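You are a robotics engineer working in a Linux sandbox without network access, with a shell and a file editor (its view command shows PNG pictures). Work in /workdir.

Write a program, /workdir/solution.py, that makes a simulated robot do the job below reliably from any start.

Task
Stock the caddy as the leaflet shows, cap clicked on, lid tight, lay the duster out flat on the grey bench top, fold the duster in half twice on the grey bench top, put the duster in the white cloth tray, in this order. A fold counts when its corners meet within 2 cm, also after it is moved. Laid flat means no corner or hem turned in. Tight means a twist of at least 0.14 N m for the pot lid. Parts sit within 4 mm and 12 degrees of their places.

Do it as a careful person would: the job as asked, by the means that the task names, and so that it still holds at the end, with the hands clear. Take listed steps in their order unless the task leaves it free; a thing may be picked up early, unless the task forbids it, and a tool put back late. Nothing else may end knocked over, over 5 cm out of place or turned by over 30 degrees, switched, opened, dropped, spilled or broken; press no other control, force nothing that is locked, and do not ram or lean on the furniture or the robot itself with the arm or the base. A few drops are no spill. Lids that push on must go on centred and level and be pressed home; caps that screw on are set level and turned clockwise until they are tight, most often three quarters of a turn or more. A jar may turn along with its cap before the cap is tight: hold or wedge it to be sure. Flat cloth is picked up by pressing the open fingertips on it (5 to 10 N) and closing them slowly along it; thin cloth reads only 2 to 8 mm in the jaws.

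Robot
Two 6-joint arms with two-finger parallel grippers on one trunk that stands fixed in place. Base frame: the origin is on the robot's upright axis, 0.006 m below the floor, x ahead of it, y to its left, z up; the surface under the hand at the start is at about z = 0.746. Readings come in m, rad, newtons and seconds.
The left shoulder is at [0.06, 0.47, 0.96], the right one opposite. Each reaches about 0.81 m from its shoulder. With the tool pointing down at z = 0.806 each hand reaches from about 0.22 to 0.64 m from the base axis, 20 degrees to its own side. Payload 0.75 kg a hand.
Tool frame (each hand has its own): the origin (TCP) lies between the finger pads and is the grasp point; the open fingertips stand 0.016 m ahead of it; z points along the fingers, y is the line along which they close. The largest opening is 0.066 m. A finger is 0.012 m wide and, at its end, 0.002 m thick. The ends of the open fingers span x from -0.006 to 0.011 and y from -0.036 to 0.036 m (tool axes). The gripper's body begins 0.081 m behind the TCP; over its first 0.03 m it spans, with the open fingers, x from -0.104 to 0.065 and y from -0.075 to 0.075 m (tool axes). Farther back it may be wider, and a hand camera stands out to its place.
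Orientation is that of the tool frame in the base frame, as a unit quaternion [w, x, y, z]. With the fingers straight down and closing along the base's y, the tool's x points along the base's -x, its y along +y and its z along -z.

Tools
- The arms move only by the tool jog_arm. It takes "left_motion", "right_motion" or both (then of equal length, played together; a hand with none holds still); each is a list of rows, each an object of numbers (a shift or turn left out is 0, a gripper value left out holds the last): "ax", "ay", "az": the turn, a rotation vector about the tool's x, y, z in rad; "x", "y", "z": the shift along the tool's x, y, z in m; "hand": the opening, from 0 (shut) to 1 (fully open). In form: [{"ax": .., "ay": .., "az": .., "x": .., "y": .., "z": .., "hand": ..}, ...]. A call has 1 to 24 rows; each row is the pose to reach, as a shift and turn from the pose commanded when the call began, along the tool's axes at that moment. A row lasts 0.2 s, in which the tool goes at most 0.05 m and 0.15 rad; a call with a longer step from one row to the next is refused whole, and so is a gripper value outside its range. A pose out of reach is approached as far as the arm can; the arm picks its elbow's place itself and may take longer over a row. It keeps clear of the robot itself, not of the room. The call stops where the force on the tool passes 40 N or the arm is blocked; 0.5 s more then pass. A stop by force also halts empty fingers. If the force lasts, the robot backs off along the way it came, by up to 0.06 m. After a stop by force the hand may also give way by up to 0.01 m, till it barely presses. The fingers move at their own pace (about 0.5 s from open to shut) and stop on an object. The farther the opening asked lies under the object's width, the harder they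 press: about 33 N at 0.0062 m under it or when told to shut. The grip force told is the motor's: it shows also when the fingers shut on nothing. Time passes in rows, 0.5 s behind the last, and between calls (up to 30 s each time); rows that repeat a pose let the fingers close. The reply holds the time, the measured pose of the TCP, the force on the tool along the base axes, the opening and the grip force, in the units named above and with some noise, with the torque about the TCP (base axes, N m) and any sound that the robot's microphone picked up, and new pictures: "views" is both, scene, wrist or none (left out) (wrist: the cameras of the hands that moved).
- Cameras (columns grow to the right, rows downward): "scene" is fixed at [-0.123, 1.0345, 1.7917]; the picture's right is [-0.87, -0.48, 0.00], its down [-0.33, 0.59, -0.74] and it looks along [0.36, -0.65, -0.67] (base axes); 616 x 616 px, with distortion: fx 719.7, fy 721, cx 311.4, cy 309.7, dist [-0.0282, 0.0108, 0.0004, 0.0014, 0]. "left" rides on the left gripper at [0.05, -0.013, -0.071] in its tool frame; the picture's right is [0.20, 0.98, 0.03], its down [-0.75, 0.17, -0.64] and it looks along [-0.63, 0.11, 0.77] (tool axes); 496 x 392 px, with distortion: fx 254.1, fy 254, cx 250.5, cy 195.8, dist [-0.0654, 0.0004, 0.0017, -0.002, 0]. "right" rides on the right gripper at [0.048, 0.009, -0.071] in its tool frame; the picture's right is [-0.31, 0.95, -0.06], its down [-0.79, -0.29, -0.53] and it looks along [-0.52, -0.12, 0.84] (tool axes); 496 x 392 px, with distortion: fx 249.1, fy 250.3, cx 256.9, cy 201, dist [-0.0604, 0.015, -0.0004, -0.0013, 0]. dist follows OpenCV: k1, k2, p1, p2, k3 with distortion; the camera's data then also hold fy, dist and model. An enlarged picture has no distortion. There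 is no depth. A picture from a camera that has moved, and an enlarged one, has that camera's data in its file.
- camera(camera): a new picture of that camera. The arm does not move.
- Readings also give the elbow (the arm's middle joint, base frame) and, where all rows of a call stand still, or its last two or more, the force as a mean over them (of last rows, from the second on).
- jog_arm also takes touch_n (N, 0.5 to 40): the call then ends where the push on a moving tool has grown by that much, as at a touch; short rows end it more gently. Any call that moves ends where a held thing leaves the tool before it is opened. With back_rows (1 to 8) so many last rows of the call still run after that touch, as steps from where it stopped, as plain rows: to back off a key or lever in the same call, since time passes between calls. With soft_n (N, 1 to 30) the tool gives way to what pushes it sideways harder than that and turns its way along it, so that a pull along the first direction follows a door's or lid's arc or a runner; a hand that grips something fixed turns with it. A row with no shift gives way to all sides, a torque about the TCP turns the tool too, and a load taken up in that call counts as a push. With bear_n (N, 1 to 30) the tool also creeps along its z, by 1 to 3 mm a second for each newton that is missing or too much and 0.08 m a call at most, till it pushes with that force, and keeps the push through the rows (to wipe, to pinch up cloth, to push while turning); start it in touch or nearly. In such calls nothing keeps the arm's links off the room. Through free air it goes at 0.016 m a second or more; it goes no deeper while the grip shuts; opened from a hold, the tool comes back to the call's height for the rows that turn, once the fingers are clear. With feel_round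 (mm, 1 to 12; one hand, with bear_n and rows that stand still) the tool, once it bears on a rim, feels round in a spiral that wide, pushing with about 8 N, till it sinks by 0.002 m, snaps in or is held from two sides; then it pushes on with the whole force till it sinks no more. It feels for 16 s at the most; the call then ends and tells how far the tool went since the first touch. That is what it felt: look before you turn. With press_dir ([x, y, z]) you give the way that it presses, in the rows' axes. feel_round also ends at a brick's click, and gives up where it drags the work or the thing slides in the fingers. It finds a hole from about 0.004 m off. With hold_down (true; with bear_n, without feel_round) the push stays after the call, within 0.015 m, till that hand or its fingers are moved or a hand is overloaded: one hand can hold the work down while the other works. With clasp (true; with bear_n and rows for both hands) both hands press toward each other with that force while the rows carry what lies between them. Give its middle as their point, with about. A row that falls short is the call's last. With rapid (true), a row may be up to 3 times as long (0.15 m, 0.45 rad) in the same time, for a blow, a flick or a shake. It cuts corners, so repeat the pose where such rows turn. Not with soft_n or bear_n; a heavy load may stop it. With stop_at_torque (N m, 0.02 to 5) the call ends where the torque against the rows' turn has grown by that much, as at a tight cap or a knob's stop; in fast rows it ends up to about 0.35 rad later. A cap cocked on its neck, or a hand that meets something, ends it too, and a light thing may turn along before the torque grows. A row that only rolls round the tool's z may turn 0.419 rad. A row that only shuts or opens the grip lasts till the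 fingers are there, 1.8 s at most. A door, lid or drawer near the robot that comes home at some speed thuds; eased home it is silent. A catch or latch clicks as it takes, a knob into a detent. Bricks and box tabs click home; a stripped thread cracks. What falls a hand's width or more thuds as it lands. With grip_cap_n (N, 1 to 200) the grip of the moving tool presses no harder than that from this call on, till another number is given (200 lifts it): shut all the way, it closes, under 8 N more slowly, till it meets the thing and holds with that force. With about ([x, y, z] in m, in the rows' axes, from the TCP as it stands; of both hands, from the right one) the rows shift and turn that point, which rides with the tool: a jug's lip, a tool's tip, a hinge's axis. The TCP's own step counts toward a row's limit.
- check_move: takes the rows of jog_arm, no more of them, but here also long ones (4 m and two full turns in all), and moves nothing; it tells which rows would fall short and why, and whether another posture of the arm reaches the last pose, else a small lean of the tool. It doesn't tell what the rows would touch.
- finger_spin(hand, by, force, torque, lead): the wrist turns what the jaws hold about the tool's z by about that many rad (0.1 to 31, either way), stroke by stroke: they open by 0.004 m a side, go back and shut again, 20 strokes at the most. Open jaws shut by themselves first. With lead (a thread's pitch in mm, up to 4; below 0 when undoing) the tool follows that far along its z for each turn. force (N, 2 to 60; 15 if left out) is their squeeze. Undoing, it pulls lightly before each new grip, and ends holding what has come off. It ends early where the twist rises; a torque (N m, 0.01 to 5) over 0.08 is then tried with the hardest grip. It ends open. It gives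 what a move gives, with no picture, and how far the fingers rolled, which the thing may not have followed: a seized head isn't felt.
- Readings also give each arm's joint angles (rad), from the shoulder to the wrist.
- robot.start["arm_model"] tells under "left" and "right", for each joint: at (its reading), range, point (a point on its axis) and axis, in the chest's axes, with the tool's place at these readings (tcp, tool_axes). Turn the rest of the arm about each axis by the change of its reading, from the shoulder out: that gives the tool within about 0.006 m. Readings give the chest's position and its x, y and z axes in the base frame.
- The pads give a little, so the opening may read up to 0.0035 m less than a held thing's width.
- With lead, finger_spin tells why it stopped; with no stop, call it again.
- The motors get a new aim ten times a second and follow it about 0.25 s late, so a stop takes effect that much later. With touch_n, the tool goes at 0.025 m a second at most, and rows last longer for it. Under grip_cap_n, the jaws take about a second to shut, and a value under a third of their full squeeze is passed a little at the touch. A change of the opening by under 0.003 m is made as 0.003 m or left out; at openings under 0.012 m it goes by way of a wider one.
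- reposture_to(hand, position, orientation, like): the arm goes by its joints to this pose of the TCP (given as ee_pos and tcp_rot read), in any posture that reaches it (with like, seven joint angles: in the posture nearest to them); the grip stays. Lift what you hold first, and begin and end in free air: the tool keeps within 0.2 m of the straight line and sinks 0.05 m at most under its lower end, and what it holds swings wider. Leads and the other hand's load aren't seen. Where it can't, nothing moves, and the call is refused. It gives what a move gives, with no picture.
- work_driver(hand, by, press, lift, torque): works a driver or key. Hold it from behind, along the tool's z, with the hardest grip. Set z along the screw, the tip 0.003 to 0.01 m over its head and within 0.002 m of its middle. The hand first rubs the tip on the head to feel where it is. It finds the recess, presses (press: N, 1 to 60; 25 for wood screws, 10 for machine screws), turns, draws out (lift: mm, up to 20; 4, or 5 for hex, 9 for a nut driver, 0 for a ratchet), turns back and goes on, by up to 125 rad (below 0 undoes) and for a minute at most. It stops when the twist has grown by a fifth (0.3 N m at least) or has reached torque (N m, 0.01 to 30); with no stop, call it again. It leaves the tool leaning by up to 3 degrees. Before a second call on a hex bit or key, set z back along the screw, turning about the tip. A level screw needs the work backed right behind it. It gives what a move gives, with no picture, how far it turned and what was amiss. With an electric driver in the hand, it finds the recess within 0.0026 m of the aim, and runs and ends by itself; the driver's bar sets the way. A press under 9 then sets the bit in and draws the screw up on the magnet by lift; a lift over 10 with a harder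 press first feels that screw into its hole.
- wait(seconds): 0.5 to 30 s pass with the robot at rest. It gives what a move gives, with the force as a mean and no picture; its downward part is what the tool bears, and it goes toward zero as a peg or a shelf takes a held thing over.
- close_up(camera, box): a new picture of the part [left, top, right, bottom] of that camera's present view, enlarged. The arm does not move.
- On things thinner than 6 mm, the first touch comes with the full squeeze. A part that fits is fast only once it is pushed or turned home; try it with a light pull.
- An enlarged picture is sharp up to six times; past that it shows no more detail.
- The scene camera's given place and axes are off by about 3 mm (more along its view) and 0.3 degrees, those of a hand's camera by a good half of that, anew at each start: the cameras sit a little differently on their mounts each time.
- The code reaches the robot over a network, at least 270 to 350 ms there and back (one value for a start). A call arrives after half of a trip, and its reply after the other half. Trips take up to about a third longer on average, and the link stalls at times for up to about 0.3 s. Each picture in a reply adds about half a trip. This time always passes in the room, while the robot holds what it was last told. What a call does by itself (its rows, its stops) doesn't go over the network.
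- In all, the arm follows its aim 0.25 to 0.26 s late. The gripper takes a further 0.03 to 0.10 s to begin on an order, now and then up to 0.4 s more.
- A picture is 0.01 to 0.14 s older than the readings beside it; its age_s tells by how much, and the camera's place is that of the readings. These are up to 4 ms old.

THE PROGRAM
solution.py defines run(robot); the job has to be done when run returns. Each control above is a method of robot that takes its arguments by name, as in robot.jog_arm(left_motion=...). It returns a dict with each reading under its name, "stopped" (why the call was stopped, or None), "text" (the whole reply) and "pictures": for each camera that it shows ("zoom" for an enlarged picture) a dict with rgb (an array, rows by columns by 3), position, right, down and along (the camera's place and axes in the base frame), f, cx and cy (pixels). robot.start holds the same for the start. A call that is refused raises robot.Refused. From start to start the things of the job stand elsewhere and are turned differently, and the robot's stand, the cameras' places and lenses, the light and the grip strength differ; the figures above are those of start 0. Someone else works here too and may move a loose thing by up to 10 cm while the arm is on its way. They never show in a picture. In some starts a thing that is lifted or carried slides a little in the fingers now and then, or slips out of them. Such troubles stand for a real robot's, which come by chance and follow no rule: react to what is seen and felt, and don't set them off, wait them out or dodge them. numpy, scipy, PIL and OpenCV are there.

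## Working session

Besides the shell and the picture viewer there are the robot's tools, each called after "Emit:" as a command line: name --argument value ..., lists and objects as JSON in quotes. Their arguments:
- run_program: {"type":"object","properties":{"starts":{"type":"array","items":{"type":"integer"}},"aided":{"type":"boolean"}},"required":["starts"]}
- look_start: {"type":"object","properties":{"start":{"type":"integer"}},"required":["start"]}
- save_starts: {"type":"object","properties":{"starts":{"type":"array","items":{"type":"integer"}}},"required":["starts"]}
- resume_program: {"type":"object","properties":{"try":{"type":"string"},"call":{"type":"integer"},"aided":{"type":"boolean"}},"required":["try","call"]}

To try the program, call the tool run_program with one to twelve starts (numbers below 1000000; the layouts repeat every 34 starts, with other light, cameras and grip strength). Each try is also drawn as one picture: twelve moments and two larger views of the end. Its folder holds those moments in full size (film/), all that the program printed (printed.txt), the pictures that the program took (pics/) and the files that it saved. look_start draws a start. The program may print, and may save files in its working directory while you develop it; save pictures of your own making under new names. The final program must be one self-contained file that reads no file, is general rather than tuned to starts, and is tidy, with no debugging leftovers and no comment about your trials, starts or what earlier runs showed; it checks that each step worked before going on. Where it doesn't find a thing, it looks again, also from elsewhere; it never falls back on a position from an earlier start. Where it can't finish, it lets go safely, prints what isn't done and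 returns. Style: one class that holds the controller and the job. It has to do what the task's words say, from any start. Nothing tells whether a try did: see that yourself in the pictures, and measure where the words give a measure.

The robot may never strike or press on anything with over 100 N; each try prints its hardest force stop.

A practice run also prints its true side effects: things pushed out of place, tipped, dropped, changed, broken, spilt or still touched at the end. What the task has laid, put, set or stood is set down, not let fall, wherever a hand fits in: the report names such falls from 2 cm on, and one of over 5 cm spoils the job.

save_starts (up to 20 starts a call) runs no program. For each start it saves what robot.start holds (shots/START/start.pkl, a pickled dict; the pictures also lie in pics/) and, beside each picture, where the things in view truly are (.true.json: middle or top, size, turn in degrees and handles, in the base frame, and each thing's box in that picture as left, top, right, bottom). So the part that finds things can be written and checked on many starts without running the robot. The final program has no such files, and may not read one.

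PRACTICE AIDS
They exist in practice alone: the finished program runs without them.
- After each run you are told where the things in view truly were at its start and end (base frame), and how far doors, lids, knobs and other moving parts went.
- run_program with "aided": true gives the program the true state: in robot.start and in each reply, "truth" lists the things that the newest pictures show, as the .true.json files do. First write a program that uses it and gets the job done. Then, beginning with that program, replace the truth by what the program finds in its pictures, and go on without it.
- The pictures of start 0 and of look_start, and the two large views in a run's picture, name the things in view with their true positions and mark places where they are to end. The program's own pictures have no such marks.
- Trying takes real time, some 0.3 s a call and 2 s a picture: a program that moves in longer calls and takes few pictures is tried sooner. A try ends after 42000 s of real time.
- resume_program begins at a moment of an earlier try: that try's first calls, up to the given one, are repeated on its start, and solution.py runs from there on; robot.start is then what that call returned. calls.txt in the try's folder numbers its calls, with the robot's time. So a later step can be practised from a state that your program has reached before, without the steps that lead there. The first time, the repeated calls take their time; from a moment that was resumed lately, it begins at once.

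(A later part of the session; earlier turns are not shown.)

View /workdir/tmp/o.png

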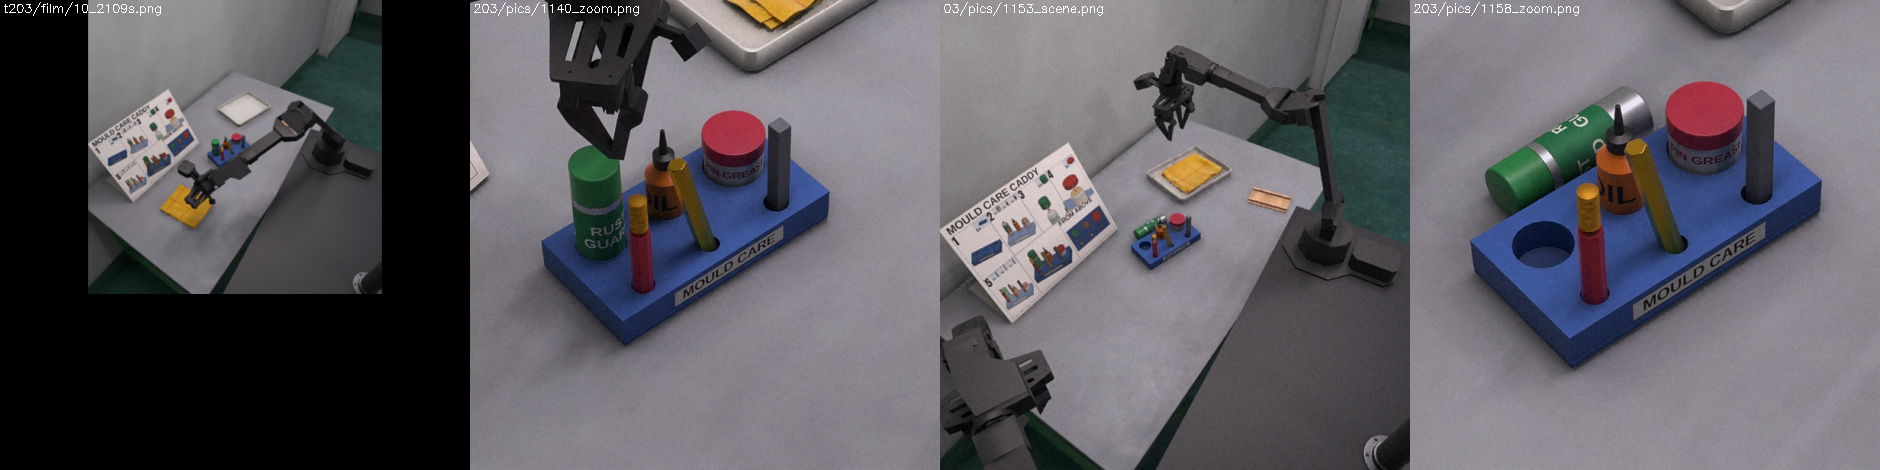

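```bash
cd /workdir && export PYTHONPATH=$PYTHONPATH:. && for s in 201 205 211 207; do echo $s; tail -28 runs/142_start$s/calls.txt | awk '{printf "%s:%s ", $1,substr($4,1,3)}'; echo; done; python dev/show.py holds width play set_jaws best_hold | cut -c1-200; python tmp/show.py 6 316 $(for s in 201 205 211; do ls runs/142_start$s/film/* | sed -n '1p;5p;7p;9p;11p;12p'; done)
```

```text
201
838:jog 839:cam 840:jog 841:jog 842:jog 843:jog 844:jog 845:cam 846:jog 847:clo 848:jog 849:jog 850:jog 851:jog 852:jog 853:jog 854:jog 855:jog 856:cam 857:clo 858:clo 859:clo 860:clo 861:clo 862:wai 863:jog 864:jog 865:jog 
205
661:jog 662:jog 663:jog 664:jog 665:jog 666:cam 667:jog 668:cam 669:jog 670:jog 671:jog 672:jog 673:jog 674:cam 675:jog 676:jog 677:jog 678:jog 679:jog 680:cam 681:wai 682:jog 683:jog 684:jog 685:jog 686:jog 687:jog 688:jog 
211
621:jog 622:jog 623:jog 624:jog 625:jog 626:jog 627:jog 628:jog 629:jog 630:cam 631:jog 632:cam 633:jog 634:jog 635:jog 636:jog 637:jog 638:cam 639:jog 640:jog 641:jog 642:jog 643:jog 644:cam 645:wai 646:jog 647:jog 648:jog 
207
660:jog 661:cam 662:jog 663:jog 664:jog 665:jog 666:jog 667:cam 668:jog 669:clo 670:jog 671:jog 672:jog 673:jog 674:jog 675:jog 676:jog 677:jog 678:cam 679:clo 680:clo 681:clo 682:clo 683:clo 684:wai 685:jog 686:jog 687:jog 
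    def holds(self, hand, name):
        return -0.007 < self.width(hand) - 2 * RADIUS[name] < 0.005 and self.now[hand + "_grasp_force"] > 8
    def width(self, hand):
        return self.now[hand + "_grip_width"]
    def play(self, aims, widths=None, **options):
        """Send joint aims for one or both arms as rows; gives the last reply."""
        aims = {hand: np.clip(path, JOINT_LOW - JOINT_SPARE, JOINT_HIGH + JOINT_SPARE) for hand, path in aims.items()}
        count = max(len(path) for path in aims.values())
        frames = {hand: [forward(hand, q) for q in [self.aim[hand], *path] + [path[-1]] * (count - len(path))]
                  for hand, path in aims.items()}
        rows = {hand: [] for hand in aims}
        for i in range(count):
            steps = [six_of(inverse(path[i]) @ path[i + 1]) for path in frames.values()]
            longest = max(max(length(step[:3]) / 0.148, length(step[3:]) / 0.049) for step in steps)
            pieces = int(longest / (3 if options.get("rapid") else 1)) + 1
            for hand, path in frames.items():
                opening = (widths or {}).get(hand)
                opening = opening if opening is None else np.broadcast_to(opening, count)[i]
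                rows[hand] += [(between(path[i], path[i + 1], (k + 1) / pieces), opening) for k in range(pieces)]
        origin = {hand: path[0] for hand, path in frames.items()}
        total = len(next(iter(rows.values())))
        for chunk in np.array_split(np.arange(total), -(-total // 24)):
            motions = {}
            for hand in aims:
                motions[hand + "_motion"] = [self.row(inverse(origin[hand]) @ rows[hand][i][0], rows[hand][i][1])
                                             for i in chunk]
                origin[hand] = rows[hand][chunk[-1]][0]
            reply = self.call("jog_arm", **motions, **options)
            reply["whole"] = not reply["stopped"] and "out of reach" not in reply["text"]
            if not reply["whole"]:
                break
        for hand, path in aims.items():
            self.aim[hand] = np.array(path[-1])
            if not reply["whole"]:
                self.aim[hand], self.sag[hand], self.going[hand] = self.q[hand], GRAVITY_LAG, np.zeros(6)
        return reply
    def set_jaws(self, hand, width):
        return self.play({hand: [self.aim[hand]]}, {hand: width})
    def best_hold(self, hand, load, skip=()):
        """The best way to take a thing with a given grip: (ease, tool pose, opening) or None."""
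        name, grip = load
        frame, count = self.place[name], BARS[name][0] * 2 if name in BARS else 32
        outward = bearing(frame[:3, :3].T @ (frame[:3, 3] - SHOULDER[hand])) * (name not in BARS)
        tools = [frame @ pose(about_z(outward + roll), 0) @ inverse(grip) for roll in np.arange(count) * 2 * np.pi / count]
        tools = [tool for tool in tools if abs(tool[2, 1]) < 0.3 and tool[2, 2] < 0]
        if name in BARS:
            tools = [tool for tool in tools
                     if self.clearance(hand, self.posture(hand, tool), 2 * RADIUS[name], ("duster", *BARS)) > 0.002]
        to_duster = self.place.get("duster", frame)[:3, 3] - frame[:3, 3]
        shunned = 0.7 * unit(to_duster) * (length(to_duster) < 0.14)
        for play in (0.016, 0.01, 0.007):
            width = 2 * RADIUS[name] + play
            options = [(ease - abs(tool[2, 1]) - abs(tool[:3, 1] @ shunned) + 40 * play, tool, width) for tool in tools
                       for ease in [self.ease(hand, tool, width, (name, *skip))] if ease is not None]
            if options:
                return max(options, key=lambda option: option[0])
        return None
```

View /workdir/tmp/o.png

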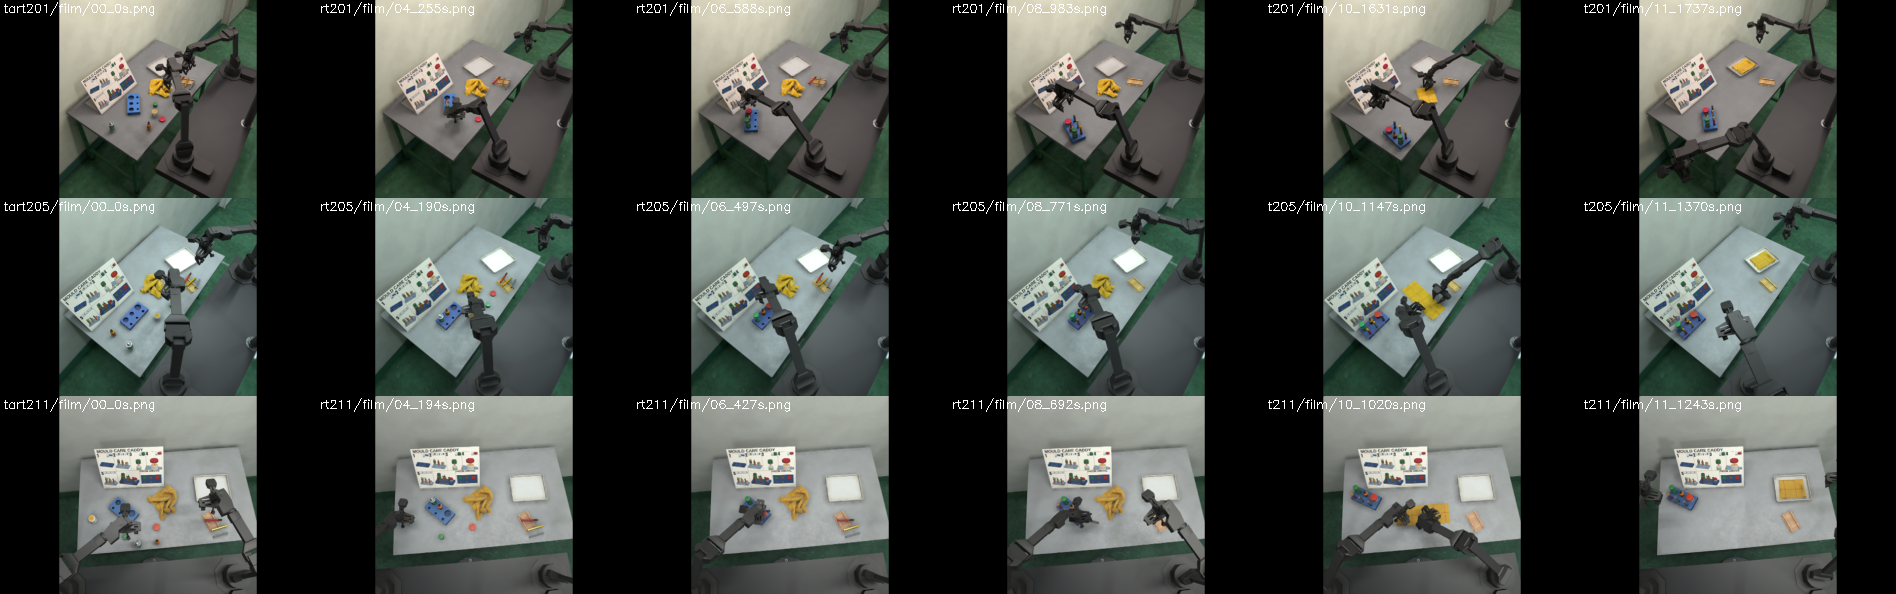

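```bash
cd /workdir && export PYTHONPATH=$PYTHONPATH:. && cat > tmp/t7.py <<'E'
from dev.util import *
import glob,time
W=[]
for r in sorted(glob.glob('runs/140_*')+glob.glob('runs/133_*')+glob.glob('runs/129_*')):
    L=pickle.load(open(r+'/log.pkl','rb'))
    for e in L:
        for h in HANDS:
            m=e['args'].get(h+'_motion')
            if m and m[-1].get('hand',1)==0 and e['reply'][h+'_grip_width']<.008: W.append(e['reply'][h+'_grasp_force'])
    if not glob.glob(r+'/state_*end.pkl'): continue
    j=state(r[5:],'end');k=state(r[5:],'away')
    if j.caddy_home is None: print(r,'no tow');continue
    f=lambda c:(round(length((c-j.caddy_home)[:3,3])*1000),round(np.degrees(wrap(bearing(c[:,0])-bearing(j.caddy_home[:,0])))))
    print(r[5:],f(k.place['caddy']),f(j.place['caddy']),k.place['caddy'][:2,3],round(np.degrees(bearing(k.place['caddy'][:,0]))))
print(np.sort(W)[:20],len(W))
E
python tmp/t7.py; python dev/show.py ease clearance; grep -n "^TOW_\|^LEANS\|^HOLES\|^SEATS" -A2 src/10_head.py
```

```text
129_start126 (193, 27) (24, 9) [0.43 0.39] -40
129_start127 (119, -14) (52, -22) [0.56 0.36] -90
129_start129 (41, -6) (4, 1) [0.61 0.41] 83
129_start130 (148, 30) (4, 19) [0.53 0.39] -88
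runs/129_start131 no tow
129_start132 (112, 10) (29, 22) [0.47 0.34] 76
129_start134 (157, 25) (7, 9) [0.54 0.31] -75
129_start135 (232, -26) (232, -26) [0.65 0.39] -129
129_start155 (130, 0) (39, -8) [0.58 0.42] -74
133_start136 (137, -3) (36, -26) [0.48 0.39] -120
133_start139 (131, 1) (24, -6) [0.6  0.37] -89
133_start140 (106, 3) (19, -3) [0.46 0.44] -101
133_start141 (66, -1) (66, -1) [0.62 0.31] -94
133_start142 (139, 58) (35, 14) [0.4  0.37] -9
133_start143 (169, 21) (169, 21) [0.61 0.29] -122
133_start147 (99, 0) (15, -12) [0.59 0.39] -89
133_start167 (314, 30) (22, -3) [0.4  0.51] -29
140_start148 (162, -10) (11, 2) [0.62 0.42] 42
140_start149 (86, 1) (23, 7) [0.56 0.44] 62
140_start150 (69, 0) (16, -8) [0.55 0.39] -103
140_start151 (68, 6) (14, -1) [0.67 0.32] -98
140_start152 (120, -3) (43, -19) [0.66 0.37] -88
runs/140_start153 no tow
140_start156 (219, 50) (34, 23) [0.64 0.37] -104
runs/140_start157 no tow
140_start158 (118, -33) (30, -17) [0.56 0.4 ] 61
140_start180 (98, -2) (40, -12) [0.56 0.34] -80
[0.3 2.1 2.1 2.2 2.3 2.5 2.5 2.6 2.6 2.6 2.6 2.6 2.7 2.8 2.8 2.9 2.9 2.9 2.9 2.9] 882
    def ease(self, hand, tool, width, skip, load=None, rises=(0.02, 0.045, 0.075), least=0.0005):
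        """How good a pose is that is reached from above: the more, the better; None if it won't do."""
        q = self.posture(hand, tool)
        if joint_room(q) < -0.07 or carry(tool, hand_points(width))[:, 2].min() < self.level - 0.003:
            return None
        way = [q] + [self.posture(hand, shifted(tool, rise * UP)) for rise in rises]
        room = min(map(joint_room, way))
        gap = min(self.clearance(hand, p, width, (*skip, "bench", "duster"), load) for p in way)
        if gap < least or room < -0.07 or np.abs(way[-1] - q).max() > 0.8:
            return None
        return (min(gap, 0.015) * 50 + min(room, 0.2) + 15 * min(room, 0.0) - 0.08 * (abs(q[3]) + abs(q[5]))
                - 2 * max(0.0, 0.95 - q[2]))
    def clearance(self, hand, q, width=OPENING, skip=(), load=None):
        """How near an arm and its load come to the robot's platform, the bench and the things on it."""
        tool = self.tool(hand, q)
        points = carry(tool, hand_points(width))
        told = np.vstack([points, carry(forward(hand, q), hand_points(width))])
        platform = np.maximum(told[:, 0] - PLATFORM_EDGE, told[:, 2] - PLATFORM_TOP).min()
        load = load or self.held[hand]
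        if load:
            points = np.vstack([points, carry(tool @ load[1], body_points(load[0]))])
            skip = (*skip, load[0])
        forearm = self.arm_spine(hand, q)[8:14]
        girth = np.r_[np.zeros(len(points)), np.full(len(forearm), 0.04)]
        points = np.vstack([points, forearm[:, :3]])
        gaps = [distance_to(name, frame, points) for name, frame in self.place.items() if name not in skip]
        if "bench" not in skip:
            gaps.append(points[:, 2] - self.level)
        return min((np.min(gaps, 0) - girth).min(), platform)
73:HOLES = {"pot": (0.058, 0.018, 0.023), "oil": (-0.005, 0.018, 0.01485),
74-         "can": (-0.064, 0.018, 0.01835), "stone": (0.058, -0.031, 0.00935),
75-         "rod": (-0.005, -0.031, 0.00785), "brush": (-0.064, -0.031, 0.00835)}
--
82:TOW_AT, TOW_LAG = {"can": 0.054, "lid": 0.006}, 0.025
83-LOW_GRIP_AT = {"brush": 0.038, "rod": 0.048, "stone": 0.042}
84-# The parts in the leaflet's order: their hole, and the heights of their foot when it
--
86:SEATS = {"can": ("can", 0.007, 0.03, 0.03), "oil": ("oil", 0.007, 0.03, 0.03),
87-         "pot": ("pot", 0.007, 0.03, 0.03), "cap": ("can", 0.087, 0.094, 0.108),
88-         "lid": ("pot", 0.0535, 0.059, 0.059), "brush": ("brush", 0.007, 0.03, 0.03),
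--
91:LEANS = (0.0, 0.2, -0.2, 0.35, -0.4, 0.5, 0.65, 0.8, 0.95)
92-# Coloured bands: radius, from, to, colour, whether the lower and the upper face have it too.
93-BANDS = {"can": [(0.0176, 0.025, 0.074, "green", False, False), (0.005, 0.101, 0.101, "any", False, True)],
```

```bash
cd /workdir && export PYTHONPATH=$PYTHONPATH:. && cat > tmp/t8.py <<'E'
from dev.util import *
import glob,time
for r in ('129_start135','133_start141','133_start143','140_start152','140_start151'):
    j=state(r,'away');h=j.stocker
    T=list(j.tows());ast=lambda c:length(j.caddy_corners(c)-j.caddy_corners(j.caddy_home)).mean()
    T=sorted(T,key=lambda t:ast(j.towed(*t)));print(r,len(T),ast(j.place['caddy']),T[0],ast(j.towed(*T[0])),j.place['leaflet'][:2,3])
    for lean in LEANS:
        g=grip_of(TOW_AT['lid'],lean);F=j.place['lid'];best=[]
        for roll in np.arange(32)*np.pi/16:
            t=F@pose(about_z(roll),0)@inverse(g);q=j.posture(h,t);way=[q]+[j.posture(h,shifted(t,z*UP)) for z in (.02,.045,.075)]
            room=min(map(joint_room,way))
            if room<-.07: continue
            gs={n:min(distance_to(n,f,carry(j.tool(h,p),hand_points(2*RADIUS['lid']+.007))).min() for p in way) for n,f in j.place.items() if n not in('lid','pot','duster')}
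            n=min(gs,key=gs.get);best.append((round(gs[n]*1e3,1),n,round(room,2)))
        print('  ',lean,bool(j.best_hold(h,('lid',g),('lid','pot'))),len(best),max(best,default=0))
E
python tmp/t8.py | sed 's/np.float64//g'; python - <<'E'
from dev.util import *
import glob
W=[]
for r in sorted(glob.glob('runs/140_*')):
    L=pickle.load(open(r+'/log.pkl','rb'));last={h:1 for h in HANDS}
    for e in L:
        for h in HANDS:
            for m in e['args'].get(h+'_motion',[]): last[h]=m.get('hand',last[h])
            w=e['reply'].get(h+'_grip_width')
            if w and .00125<w<.02: W.append((last[h]==0,e['reply'][h+'_grasp_force']))
W=np.array(W)
for s in (0,1): print(s,np.percentile(W[W[:,0]==s,1],[0,1,5,25,50,95,100]))
E
python dev/show.py row call; grep -n "def __init__" -A32 src/30_control.py
```

```text
129_start135 60 0.23553354037492744 ('lid', array([-0.16, -0.15,  0.  ])) 0.09171300397343389 [0.7  0.18]
   0.0 True 30 ((7.8), 'oil', (0.1))
   0.2 True 19 ((6.8), 'oil', (0.3))
   -0.2 True 16 ((8.3), 'stone', (-0.01))
   0.35 True 17 ((8.5), 'stone', (0.41))
   -0.4 True 15 ((10.3), 'stone', (0.11))
   0.5 True 17 ((10.1), 'rod', (0.26))
   0.65 True 16 ((12.0), 'stone', (0.04))
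   0.8 True 14 ((13.2), 'stone', (-0.03))
   0.95 True 14 ((10.5), 'rod', (0.03))
0 [0.  0.  0.  0.  0.1 0.2 0.8]
1 [ 2.   2.6  3.8 21.1 25.5 33.1 33.9]
    def row(step, opening=None):
        row = dict(zip(("ax", "ay", "az", "x", "y", "z"), map(float, six_of(step))))
        if opening is not None:
            row["hand"] = float(np.clip(opening / OPENING, 0, 1))
        return row
    def call(self, control, **arguments):
        reply = getattr(self.robot, control)(**arguments)
        self.now.update(reply)
        self.clicked |= any("heard" in line and ("snap" in line or "click" in line) for line in reply["text"].splitlines())
        for hand in HANDS:
            if hand + "_ee_pos" in reply:
                self.q[hand] = self.read_joints(hand)
        return reply
5:    def __init__(self, robot):
6-        self.robot = robot
7-        self.now = dict(robot.start)
8-        pictures = robot.start["pictures"]
9-        self.wide = dict(pictures)
10-        self.grey = {kind: np.full(3, 155.0) for kind in itertools.product(pictures, (False, True))}
11-        self.scene_frame = camera_pose(pictures["scene"])
12-        self.q = {hand: self.read_joints(hand) for hand in HANDS}
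13-        self.aim = {hand: self.q[hand] - GRAVITY_LAG for hand in HANDS}
14-        self.going = {hand: np.zeros(6) for hand in HANDS}
15-        self.sag = {hand: GRAVITY_LAG for hand in HANDS}
16-        self.stand = {hand: np.eye(4) for hand in HANDS}
17-        self.zero = {hand: np.zeros(6) for hand in HANDS}
18-        self.mount = {hand: inverse(self.tool(hand)) @ camera_pose(pictures[hand]) for hand in HANDS}
19-        self.told_mount = dict(self.mount)
20-        self.level = BENCH_HEIGHT
21-        self.bench = None
22-        self.place = {}
23-        self.seated = []
24-        self.held = {hand: None for hand in HANDS}
25-        self.lost = {}
26-        self.refuted = []
27-        self.mishaps = 0
28-        self.clicked = False
29-        self.lid_turn = 0.0
30-        self.stocker = "left"
31-        self.caddy_home = None
32-        self.site = None
33-        self.hem = None
34-        self.folds = 0
35-        self.hangs = 0
36-        self.repeats = 0
37-        self.pulls = 0Traceback (most recent call last):
  File "/workdir/tmp/t8.py", line 6, in <module>
    T=sorted(T,key=lambda t:ast(j.towed(*t)));print(r,len(T),ast(j.place['caddy']),T[0],ast(j.towed(*T[0])),j.place['leaflet'][:2,3])
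                                                                                   ~^^^
IndexError: list index out of range
```

```bash
cd /workdir && export PYTHONPATH=$PYTHONPATH:. && python - <<'E'
from dev.ed import *
sub('70_cloth.py','return 0.00125 < self.width(hand) < 0.02\n','return 0.00125 < self.width(hand) < 0.02 and self.now[hand + "_grasp_force"] > 1.2\n',1)
E
python dev/show.py distance_to; cat > tmp/t8.py <<'E'
from dev.util import *
import glob,time
for r in ('129_start135','133_start141','133_start143','140_start152','129_start127'):
    j=state(r,'away');h=j.stocker
    T=list(j.tows());ast=lambda c:length(j.caddy_corners(c)-j.caddy_corners(j.caddy_home)).mean()
    edge=even_ring(j.caddy_corners()[:4],.02)
    print(r,{n:round(distance_to(n,j.place[n],edge).min()*1e3) for n in ('leaflet',)},carry(inverse(j.place['leaflet']),j.caddy_corners()[:4])[:,:2].round(3).tolist(),'home',distance_to('leaflet',j.place['leaflet'],even_ring(j.caddy_corners(j.caddy_home)[:4],.02)).min())
    T=sorted(T,key=lambda t:ast(j.towed(*t)));print('  ',len(T),ast(j.place['caddy']),[(t[0],t[1][:2],round(ast(j.towed(*t)),3),bool(j.towing(*t))) for t in T[:40:6]])
E
python tmp/t8.py | sed 's/np.float64//g;s/array//g'
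```

```text
def distance_to(name, frame, points):
    """How far points are from a thing; below zero inside it."""
    x, y, z = carry(inverse(frame), points).T
    if name in RADIUS:
        radius = RADIUS[name] + 0.001 * (name in BARS)
        if name == "oil":
            radius = np.interp(z, (0.06, 0.072, 0.081, 0.084), (radius, 0.009, 0.009, 0.005))
        gaps = [np.hypot(x, y) - radius, z - HEIGHT[name], -z]
    elif name == "leaflet":
        slope = unit(LEAFLET_RISE)
        gaps = [np.abs(x) - LEAFLET_WIDTH / 2, z * slope[1] - y * slope[2] - 0.005, z - LEAFLET_RISE[2]]
    else:
        size = BOXES[name]
        gaps = [np.abs(x) - size[0] / 2, np.abs(y) - size[1] / 2, z - size[2]]
        if name == "rest":
            gaps[2] = np.clip(np.abs(np.abs(x) - RAIL_AT) - REST_RAIL[0] / 2, gaps[2], z - REST_PLATE[2])
        elif name == "tray":
            gaps[2] = np.clip(-np.maximum(*gaps[:2]) - 0.004, gaps[2], z - 0.004)
    return np.linalg.norm(np.maximum(gaps, 0), axis=0) + np.minimum(np.max(gaps, 0), 0)
129_start135 {'leaflet': 18} [[-0.089, -0.086], [-0.14, -0.167], [-0.301, -0.066], [-0.25, 0.015]] home 0.1848418692426829
   60 0.23553354037492744 [('lid', ([-0.16, -0.15]), (0.092), True), ('lid', ([-0.16, -0.11]), (0.102), True), ('lid', ([-0.23, -0.11]), (0.109), True), ('lid', ([-0.18, -0.22]), (0.119), True), ('lid', ([-0.27, -0.08]), (0.125), True), ('lid', ([-0.3 , -0.09]), (0.134), True), ('lid', ([-0.12, -0.06]), (0.141), True)]
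133_start141 {'leaflet': 33} [[-0.081, -0.027], [-0.081, -0.123], [-0.271, -0.122], [-0.271, -0.026]] home 0.05159488778318266
   0 0.06555930487394851 []
133_start143 {'leaflet': 33} [[-0.099, -0.093], [-0.146, -0.177], [-0.312, -0.084], [-0.265, -0.001]] home 0.08455834301386944
   0 0.17262662353441832 []
140_start152 {'leaflet': 58} [[-0.164, -0.056], [-0.152, -0.151], [-0.341, -0.175], [-0.353, -0.079]] home 0.09042703857633885
   62 0.11997507651019149 [('lid', ([-0.03, -0.13]), (0.05), True), ('lid', ([-0.05, -0.08]), (0.061), True), ('lid', ([-0.03, -0.06]), (0.069), True), ('lid', ([-0.04, -0.06]), (0.073), True), ('lid', ([-0.1 , -0.12]), (0.08), True), ('lid', ([-0.1 , -0.16]), (0.089), True), ('lid', ([-0.12, -0.14]), (0.095), False)]
129_start127 {'leaflet': 43} [[-0.055, -0.067], [-0.072, -0.161], [-0.259, -0.128], [-0.242, -0.033]] home 0.10880965183078811
   76 0.12047127297040426 [('lid', ([-0.01, -0.1 ]), (0.061), True), ('lid', ([ 0.  , -0.13]), (0.071), True), ('lid', ([-0.03, -0.06]), (0.076), False), ('lid', ([ 0.02, -0.13]), (0.082), True), ('lid', ([-0.05, -0.05]), (0.09), False), ('lid', ([-0.01, -0.04]), (0.092), True), ('lid', ([-0.11, -0.12]), (0.099), True)]
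```

```bash
cd /workdir && export PYTHONPATH=$PYTHONPATH:. && python - <<'E'
from dev.util import *
import glob
for r in ['133_start141','133_start143']+[r[5:] for r in sorted(glob.glob('runs/140_*')) if glob.glob(r+'/state*away*')]:
    j=state(r,'away');edge=even_ring(j.caddy_corners()[:4],.02)
    print(r,round(j.bench_margin(edge).min(),3),{n:round(distance_to(n,j.place[n],edge).min()*1e3) for n in set(j.place)-{'caddy','duster',*j.seated}},j.bench[:2,3],round(np.degrees(bearing(j.bench[:,0]))),j.true('bench') and (j.true('bench').get('top') or j.true('bench').get('centre'),j.true('bench')['size'],j.true('bench')['yaw']),j.lid_turn)
E
python dev/show.py bench_margin find_bench; grep -n "^BENCH" src/10_head.py
```

```text
133_start141 0.043 {'leaflet': 33, 'rest': 610, 'tray': 449} [ 0.56 -0.13] -96 ([0.573, -0.142, 0.741], [1.18, 0.68], -96.0) 9.100000000000001
133_start143 0.058 {'leaflet': 33, 'rest': 565, 'tray': 526} [ 0.59 -0.13] -90 ([0.61, -0.132, 0.739], [1.18, 0.68], -90.0) 9.5
140_start148 0.052 {'leaflet': 32, 'rest': 591, 'tray': 552} [ 0.58 -0.01] -89 ([0.583, -0.016, 0.741], [1.18, 0.68], -89.0) 9.5
140_start149 0.054 {'leaflet': 34, 'rest': 589, 'tray': 472} [0.55 0.02] -92 ([0.563, 0.019, 0.744], [1.18, 0.68], -92.0) 9.5
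140_start150 0.037 {'leaflet': 63, 'rest': 606, 'tray': 462} [ 0.58 -0.06] -93 ([0.55, -0.061, 0.731], [1.18, 0.68], -89.0) 9.5
140_start151 0.052 {'leaflet': 29, 'rest': 613, 'tray': 492} [ 0.61 -0.11] -90 ([0.622, -0.092, 0.738], [1.18, 0.68], -91.0) 9.000000000000002
140_start152 0.045 {'leaflet': 58, 'rest': 621, 'tray': 422} [ 0.6  -0.06] -93 ([0.604, -0.064, 0.738], [1.18, 0.68], -93.0) 9.1
140_start153 0.056 {'leaflet': 128, 'rest': 750, 'tray': 633} [ 0.6  -0.05] -90 ([0.559, -0.054, 0.731], [1.18, 0.68], -87.0) 9.5
140_start156 0.032 {'leaflet': 54, 'rest': 625, 'tray': 503} [ 0.58 -0.07] -93 ([0.593, -0.059, 0.747], [1.18, 0.68], -94.0) 9.5
140_start157 0.025 {'leaflet': 40, 'rest': 515, 'tray': 518} [ 0.57 -0.07] -85 ([0.576, -0.066, 0.737], [1.18, 0.68], -85.0) 9.5
140_start158 0.03 {'leaflet': 49, 'rest': 609, 'tray': 439} [ 0.56 -0.04] -89 ([0.573, -0.041, 0.749], [1.18, 0.68], -88.0) 9.5
140_start180 0.047 {'leaflet': 39, 'rest': 496, 'tray': 464} [ 0.56 -0.1 ] -86 ([0.57, -0.095, 0.736], [1.18, 0.68], -85.0) 9.5
    def bench_margin(self, spots):
        """How far places lie inside the bench's edges."""
        x, y, _ = np.moveaxis(carry(inverse(self.bench), spots), -1, 0)
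        return np.minimum(-outside_box(x, y, BENCH_SIZE) - 0.01, spots[..., 0] - PLATFORM_EDGE - 0.04)
    def find_bench(self, hands=()):
        """Fit the bench, whose long side faces the robot, to the scene view and to some hands' views of its near corners."""
        views, grid, chart = [self.look("scene")], level_grid(np.array([0.55, 0.0, self.level]), 1.1, 0.01), 0.0
        for hand in hands:
            spot = np.array([0.33, -0.4 * SENSE[hand], self.level])
            if self.hover(hand, spot, 0.39, -SENSE[hand] * np.pi / 2 - bearing(spot - SHOULDER[hand])):
                views.append(self.look(hand))
        for view in views:
            pixels, rays = project(view, grid), view["eye"] - grid
            shown = (in_picture(view, pixels, 10) * (1 - cv2.dilate(sample(tint(view, "black"), pixels), np.ones((3, 3))))
                     * (grid[..., 0] + rays[..., 0] / rays[..., 2] * (PLATFORM_TOP - self.level) > PLATFORM_EDGE + 0.02))
            pale = np.maximum(tint(view, "grey"), ramp(view["hsv"][..., 2], 0.7, 0.9)).astype(np.float32)
            edges = contrast(*(extreme(sample(view["image"], pixels), np.ones((3, 3))) for extreme in (cv2.dilate, cv2.erode)))
            edges *= cv2.dilate(sample(tint(view, "grey"), pixels), np.ones((5, 5)))
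            chart = chart + np.dstack([sample(pale, pixels) - 1, -sample(pale, pixels), edges]) * shown[..., None]
        ahead = grid[..., 0] - BENCH_SIZE[1] / 2 - PLATFORM_EDGE
        allowed = (0 < ahead) & (ahead < 0.2) & (np.abs(grid[..., 1]) < 0.3)
        self.bench = match_pattern(chart, grid, bench_pattern, 0.75, np.arange(-14, 15) * 0.025 - np.pi / 2, allowed)[0][1]
        self.note('bench', self.bench[:2, 3] * 1000, np.degrees(bearing(self.bench[:, 0])), self.true('bench'))  #D
38:BENCH_HEIGHT = 0.74
39:BENCH_SIZE = (1.18, 0.68)
```

```bash
cd /workdir && export PYTHONPATH=$PYTHONPATH:. && python - <<'E'
from dev.util import *
for r in ['133_start141','133_start143']:
    j=state(r,'away');print(j.place['caddy'],j.seated)
    for way in (-.45,-.3,-.15,0,.15,.3):
        o=[]
        for far in (.0001,.04,.07,.1):
            c=j.towed('lid',far*heading(bearing(j.place['caddy'][:,0])+way));edge=even_ring(j.caddy_corners(c)[:4],.02)
            o.append((round(j.bench_margin(edge).min()*1e3),round(distance_to('leaflet',j.place['leaflet'],edge).min()*1e3)))
        print(way,o)
E
```

```text
[[-0.07  1.    0.    0.62]
 [-1.   -0.07  0.    0.31]
 [ 0.    0.    1.    0.74]
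 [ 0.    0.    0.    1.  ]] ['can', 'oil', 'pot', 'cap', 'lid', 'brush', 'rod', 'stone']
-0.45 [(43, 33), (73, 26), (97, 24), (124, 26)]
-0.3 [(43, 33), (76, 25), (102, 22), (130, 22)]
-0.15 [(43, 33), (79, 25), (106, 20), (134, 18)]
0 [(43, 33), (81, 25), (109, 18), (138, 14)]
0.15 [(43, 33), (83, 23), (111, 16), (140, 10)]
0.3 [(43, 33), (81, 22), (109, 14), (138, 7)]
[[-0.53  0.85  0.    0.61]
 [-0.85 -0.53  0.    0.29]
 [ 0.    0.    1.    0.73]
 [ 0.    0.    0.    1.  ]] ['can', 'oil', 'pot', 'cap', 'lid', 'brush', 'rod', 'stone']
-0.45 [(58, 33), (88, 27), (111, 40), (135, 55)]
-0.3 [(58, 33), (91, 26), (116, 38), (140, 52)]
-0.15 [(58, 33), (93, 26), (119, 36), (146, 48)]
0 [(58, 33), (95, 25), (122, 33), (150, 43)]
0.15 [(58, 33), (96, 24), (125, 30), (153, 38)]
0.3 [(58, 33), (97, 23), (126, 27), (155, 33)]
```

```bash
cd /workdir && export PYTHONPATH=$PYTHONPATH:. && python - <<'E'
from dev.ed import *
sub('70_cloth.py','''    def tows(self):
        """The tows that keep the caddy on the bench and clear of the other things: (part to hold, shift)."""''','''    def tows(self, room=0.03):
        """The tows that leave the caddy some room from the bench's edges and the other things: (part to hold, shift)."""''',1)
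sub('70_cloth.py','- 0.005, 0.008, 0.03)','- 0.005, 0.008, room)',1)
sub('70_cloth.py','def tow_toward(self, astray):','def tow_toward(self, astray, room=0.03):',1)
sub('70_cloth.py','for tow in self.tows() if astray','for tow in self.tows(room) if astray',1)
put('70_cloth.py','return_caddy','''    def return_caddy(self):
        """Draw the caddy back to where it stood before it was towed."""
        if self.caddy_home is not None:
            home = self.caddy_corners(self.caddy_home)
            self.refind_caddy()
            for _ in range(3):
                self.tow_toward(lambda caddy: length(self.caddy_corners(caddy) - home).mean(), 0.019)
''')
E
python build.py - ; python tmp/t8.py | sed 's/np.float64//g;s/array//g' | cut -c1-250; cat dev/util.py | head -50; cat runs/142_start209/pics/000_left.json | head -c 600
```

```text
UNKNOWN in_tool
unused: {'work'} set()
129_start135 {'leaflet': 18} [[-0.089, -0.086], [-0.14, -0.167], [-0.301, -0.066], [-0.25, 0.015]] home 0.1848418692426829
   60 0.23553354037492744 [('lid', ([-0.16, -0.15]), (0.092), True), ('lid', ([-0.16, -0.11]), (0.102), True), ('lid', ([-0.23, -0.11]), (0.109), True), ('lid', ([-0.18, -0.22]), (0.119), True), ('lid', ([-0.27, -0.08]), (0.125), True), ('lid', ([-0.
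133_start141 {'leaflet': 33} [[-0.081, -0.027], [-0.081, -0.123], [-0.271, -0.122], [-0.271, -0.026]] home 0.05159488778318266
   0 0.06555930487394851 []
133_start143 {'leaflet': 33} [[-0.099, -0.093], [-0.146, -0.177], [-0.312, -0.084], [-0.265, -0.001]] home 0.08455834301386944
   0 0.17262662353441832 []
140_start152 {'leaflet': 58} [[-0.164, -0.056], [-0.152, -0.151], [-0.341, -0.175], [-0.353, -0.079]] home 0.09042703857633885
   62 0.11997507651019149 [('lid', ([-0.03, -0.13]), (0.05), True), ('lid', ([-0.05, -0.08]), (0.061), True), ('lid', ([-0.03, -0.06]), (0.069), True), ('lid', ([-0.04, -0.06]), (0.073), True), ('lid', ([-0.1 , -0.12]), (0.08), True), ('lid', ([-0.1 
129_start127 {'leaflet': 43} [[-0.055, -0.067], [-0.072, -0.161], [-0.259, -0.128], [-0.242, -0.033]] home 0.10880965183078811
   76 0.12047127297040426 [('lid', ([-0.01, -0.1 ]), (0.061), True), ('lid', ([ 0.  , -0.13]), (0.071), True), ('lid', ([-0.03, -0.06]), (0.076), False), ('lid', ([ 0.02, -0.13]), (0.082), True), ('lid', ([-0.05, -0.05]), (0.09), False), ('lid', ([-0
import sys,glob,json,pickle;sys.path[:0]=['/workdir/dev','/workdir/tmp']
from lib import *
from mont import mont
def views(run):
    """call number -> (view loader, log entry)"""
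    run=sorted(glob.glob(f'/workdir/runs/{run}*'),key=len)[0];log=pickle.load(open(run+'/log.pkl','rb'))
    fs=sorted(glob.glob(run+'/pics/*.png'),key=lambda f:int(f.split('/')[-1].split('_')[0]));ls=[l for l in log if l['control'] in('camera','close_up')]
    fs=fs[len(fs)-len(ls):]
    return {l['n']:(f,l) for f,l in zip(fs,ls)}
def load(e):
    f,l=e;p=json.load(open(f[:-3]+'json'));p['rgb']=cv2.imread(f)[...,::-1];return make_view(p,l['frame'],l['grey'])
def state(run,name=''):
    run=sorted(glob.glob(f'/workdir/runs/{run}*'),key=len)[0];f=sorted(glob.glob(f'{run}/state_*{name}.pkl'),key=lambda f:int(f.split('state_')[1].split('_')[0]))[-1]
    j=Dev.__new__(Dev);j.__dict__.update(pickle.load(open(f,'rb')));j.note=print;return j
def bgr(im): return (im*150).clip(0,255).astype(np.uint8)[...,::-1].copy()
def topdown(v,c,half=.25,cell=.001): return bgr(sample(v['image'],project(v,level_grid(np.array(c),half,cell)[::-1,::-1].transpose(1,0,2))))
{"position": [0.2971, 0.0496, 1.0357], "right": [-0.2845, 0.9579, -0.037], "down": [0.7468, 0.2456, 0.618], "along": [0.6012, 0.1482, -0.7853], "f": 211.2, "cx": 254.7, "cy": 200.8, "fy": 211.2, "dist": [-0.0222, 0.0031, 0.0007, 0.0021, 0], "model": "radial", "age_s": 0.028}
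```

```bash
cd /workdir && export PYTHONPATH=$PYTHONPATH:. && cat > tmp/looks.py <<'E'
# top-down montage of the looks at the duster in an unaided run
from dev.util import *
run=sys.argv[1];lo,hi=(int(a) for a in (sys.argv[2:4] or (0,30)))
fs=sorted(glob.glob(f'runs/{run}/pics/*.png'),key=lambda f:int(f.split('/')[-1].split('_')[0]));num=lambda f:int(f.split('/')[-1].split('_')[0])
def ld(f):
    p=json.load(open(f[:-3]+'json'));p['rgb']=cv2.imread(f)[...,::-1];return make_view(p,camera_pose(p),np.full(3,155.))
ims=[]
for a,b in zip(fs,fs[1:]):
    if a.endswith('left.png') and b.endswith('right.png') and num(b)==num(a)+1 and num(a)>300:
        va,vb=ld(a),ld(b)
        if min(va['eye'][2],vb['eye'][2])<1.05: continue
        im=np.hstack([topdown(v,[.44,0,.745],.26,.0019)[:270,:270] for v in (va,)]);cv2.putText(im,str(num(a)),(3,14),0,.5,(255,0,0));ims.append(im)
print(len(ims));ims=ims[lo:hi];ims+=[ims[0]*0]*(-len(ims)%7)
cv2.imwrite('tmp/o.png',np.vstack([np.hstack(ims[i:i+7]) for i in range(0,len(ims),7)]))
E
python tmp/looks.py 142_start209 0 28
```

```text
38
```

View /workdir/tmp/o.png

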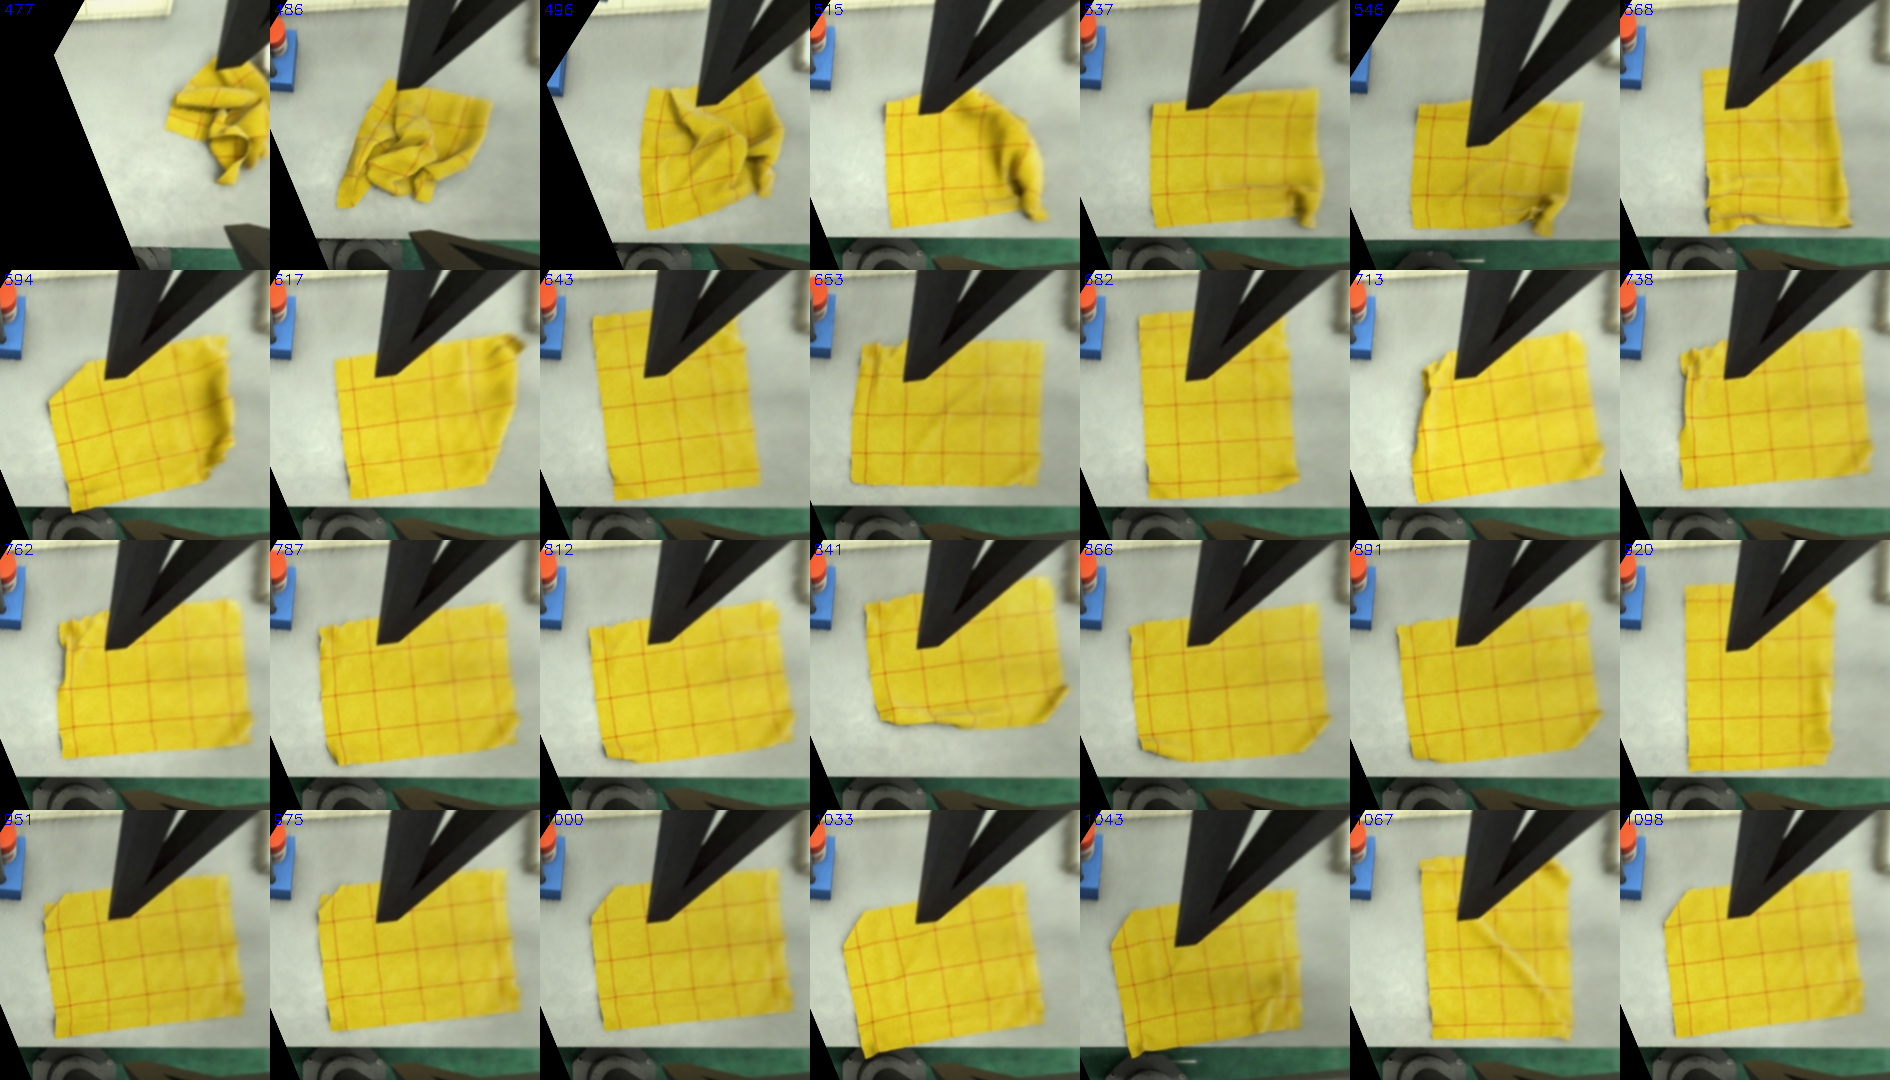

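```bash
cd /workdir && export PYTHONPATH=$PYTHONPATH:. && bash tmp/n.sh '140_start154' 'SNAP hanging|cloth area' 220 | sed -n 14,24p; python - <<'E'
from dev.util import *
import re
ims=[]
for run,lo,hi in (('140_start154',600,730),('133_start139',520,645)):
    V_=views(run)
    for l in open(f'runs/{run}/notes.txt'):
        if 'SNAP hanging' in l:
            n=int(l[1:l.index(' ')])
            if lo<n<hi: im=cv2.imread(V_[n][0]);im=cv2.resize(im,(470,470));cv2.putText(im,f'{run} {n}',(3,14),0,.5,(255,255,255));ims.append(im)
ims=ims[:8];cv2.imwrite('tmp/o.png',np.vstack([np.hstack(ims[i:i+4]) for i in (0,4)]))
E
```

```text
[572 1083.3] cloth area 0.874 sides [313. 279. 312. 267.] dent 15 | (0.87, 23) [[584, -140, 3], [554, 186, 10], [365, 173, 11], [311, -118, 1]] 
[591 1118.2] SNAP hanging [[498, -67, 343], [518, -124, 58], [526, 112, 62], [528, 138, 338]] [0.0026, 0.002] [352, 360]
[608 1154.0] cloth area 0.977 sides [354. 267. 345. 280.] dent 13 | (0.97, 15) [[272, -102, 8], [613, -157, 6], [629, 79, 6], [318, 169, 1]] 
[622 1179.8] SNAP hanging [[534, 177, 341], [504, -104, 354], [516, -122, 149], [544, 197, 113]] [0.0026, 0.0023] [356, 362]
[638 1217.1] cloth area 0.986 sides [357. 271. 350. 278.] dent 21 | (0.98, 15) [[349, 233, 2], [318, -121, 5], [556, -118, 6], [620, 193, 1]] 
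[651 1239.9] SNAP hanging [[534, 178, 355], [503, -110, 345], [504, -105, 145], [519, 200, 129]] [0.002, 0.0026] [358, 353]
[667 1274.5] cloth area 0.978 sides [358. 271. 350. 275.] dent 31 | (0.97, 17) [[343, 222, 4], [314, -130, 5], [549, -122, 7], [569, 159, 3]] 
[680 1297.8] SNAP hanging [[536, 177, 352], [503, -109, 341], [506, -106, 142], [515, 194, 131]] [0.0023, 0.0023] [355, 351]
[696 1332.9] cloth area 0.982 sides [358. 273. 351. 275.] dent 30 | (0.97, 18) [[349, 226, 3], [312, -129, 5], [549, -126, 9], [570, 159, 3]] 
[714 1365.2] SNAP hanging [[533, 170, 353], [497, -96, 346], [510, -124, 157], [513, 175, 135]] [0.0023, 0.0026] [358, 354]
[730 1399.9] cloth area 0.98 sides [357. 271. 348. 278.] dent 29 | (0.97, 21) [[340, 223, 2], [303, -129, 5], [542, -131, 9], [569, 150, 3]] 
```

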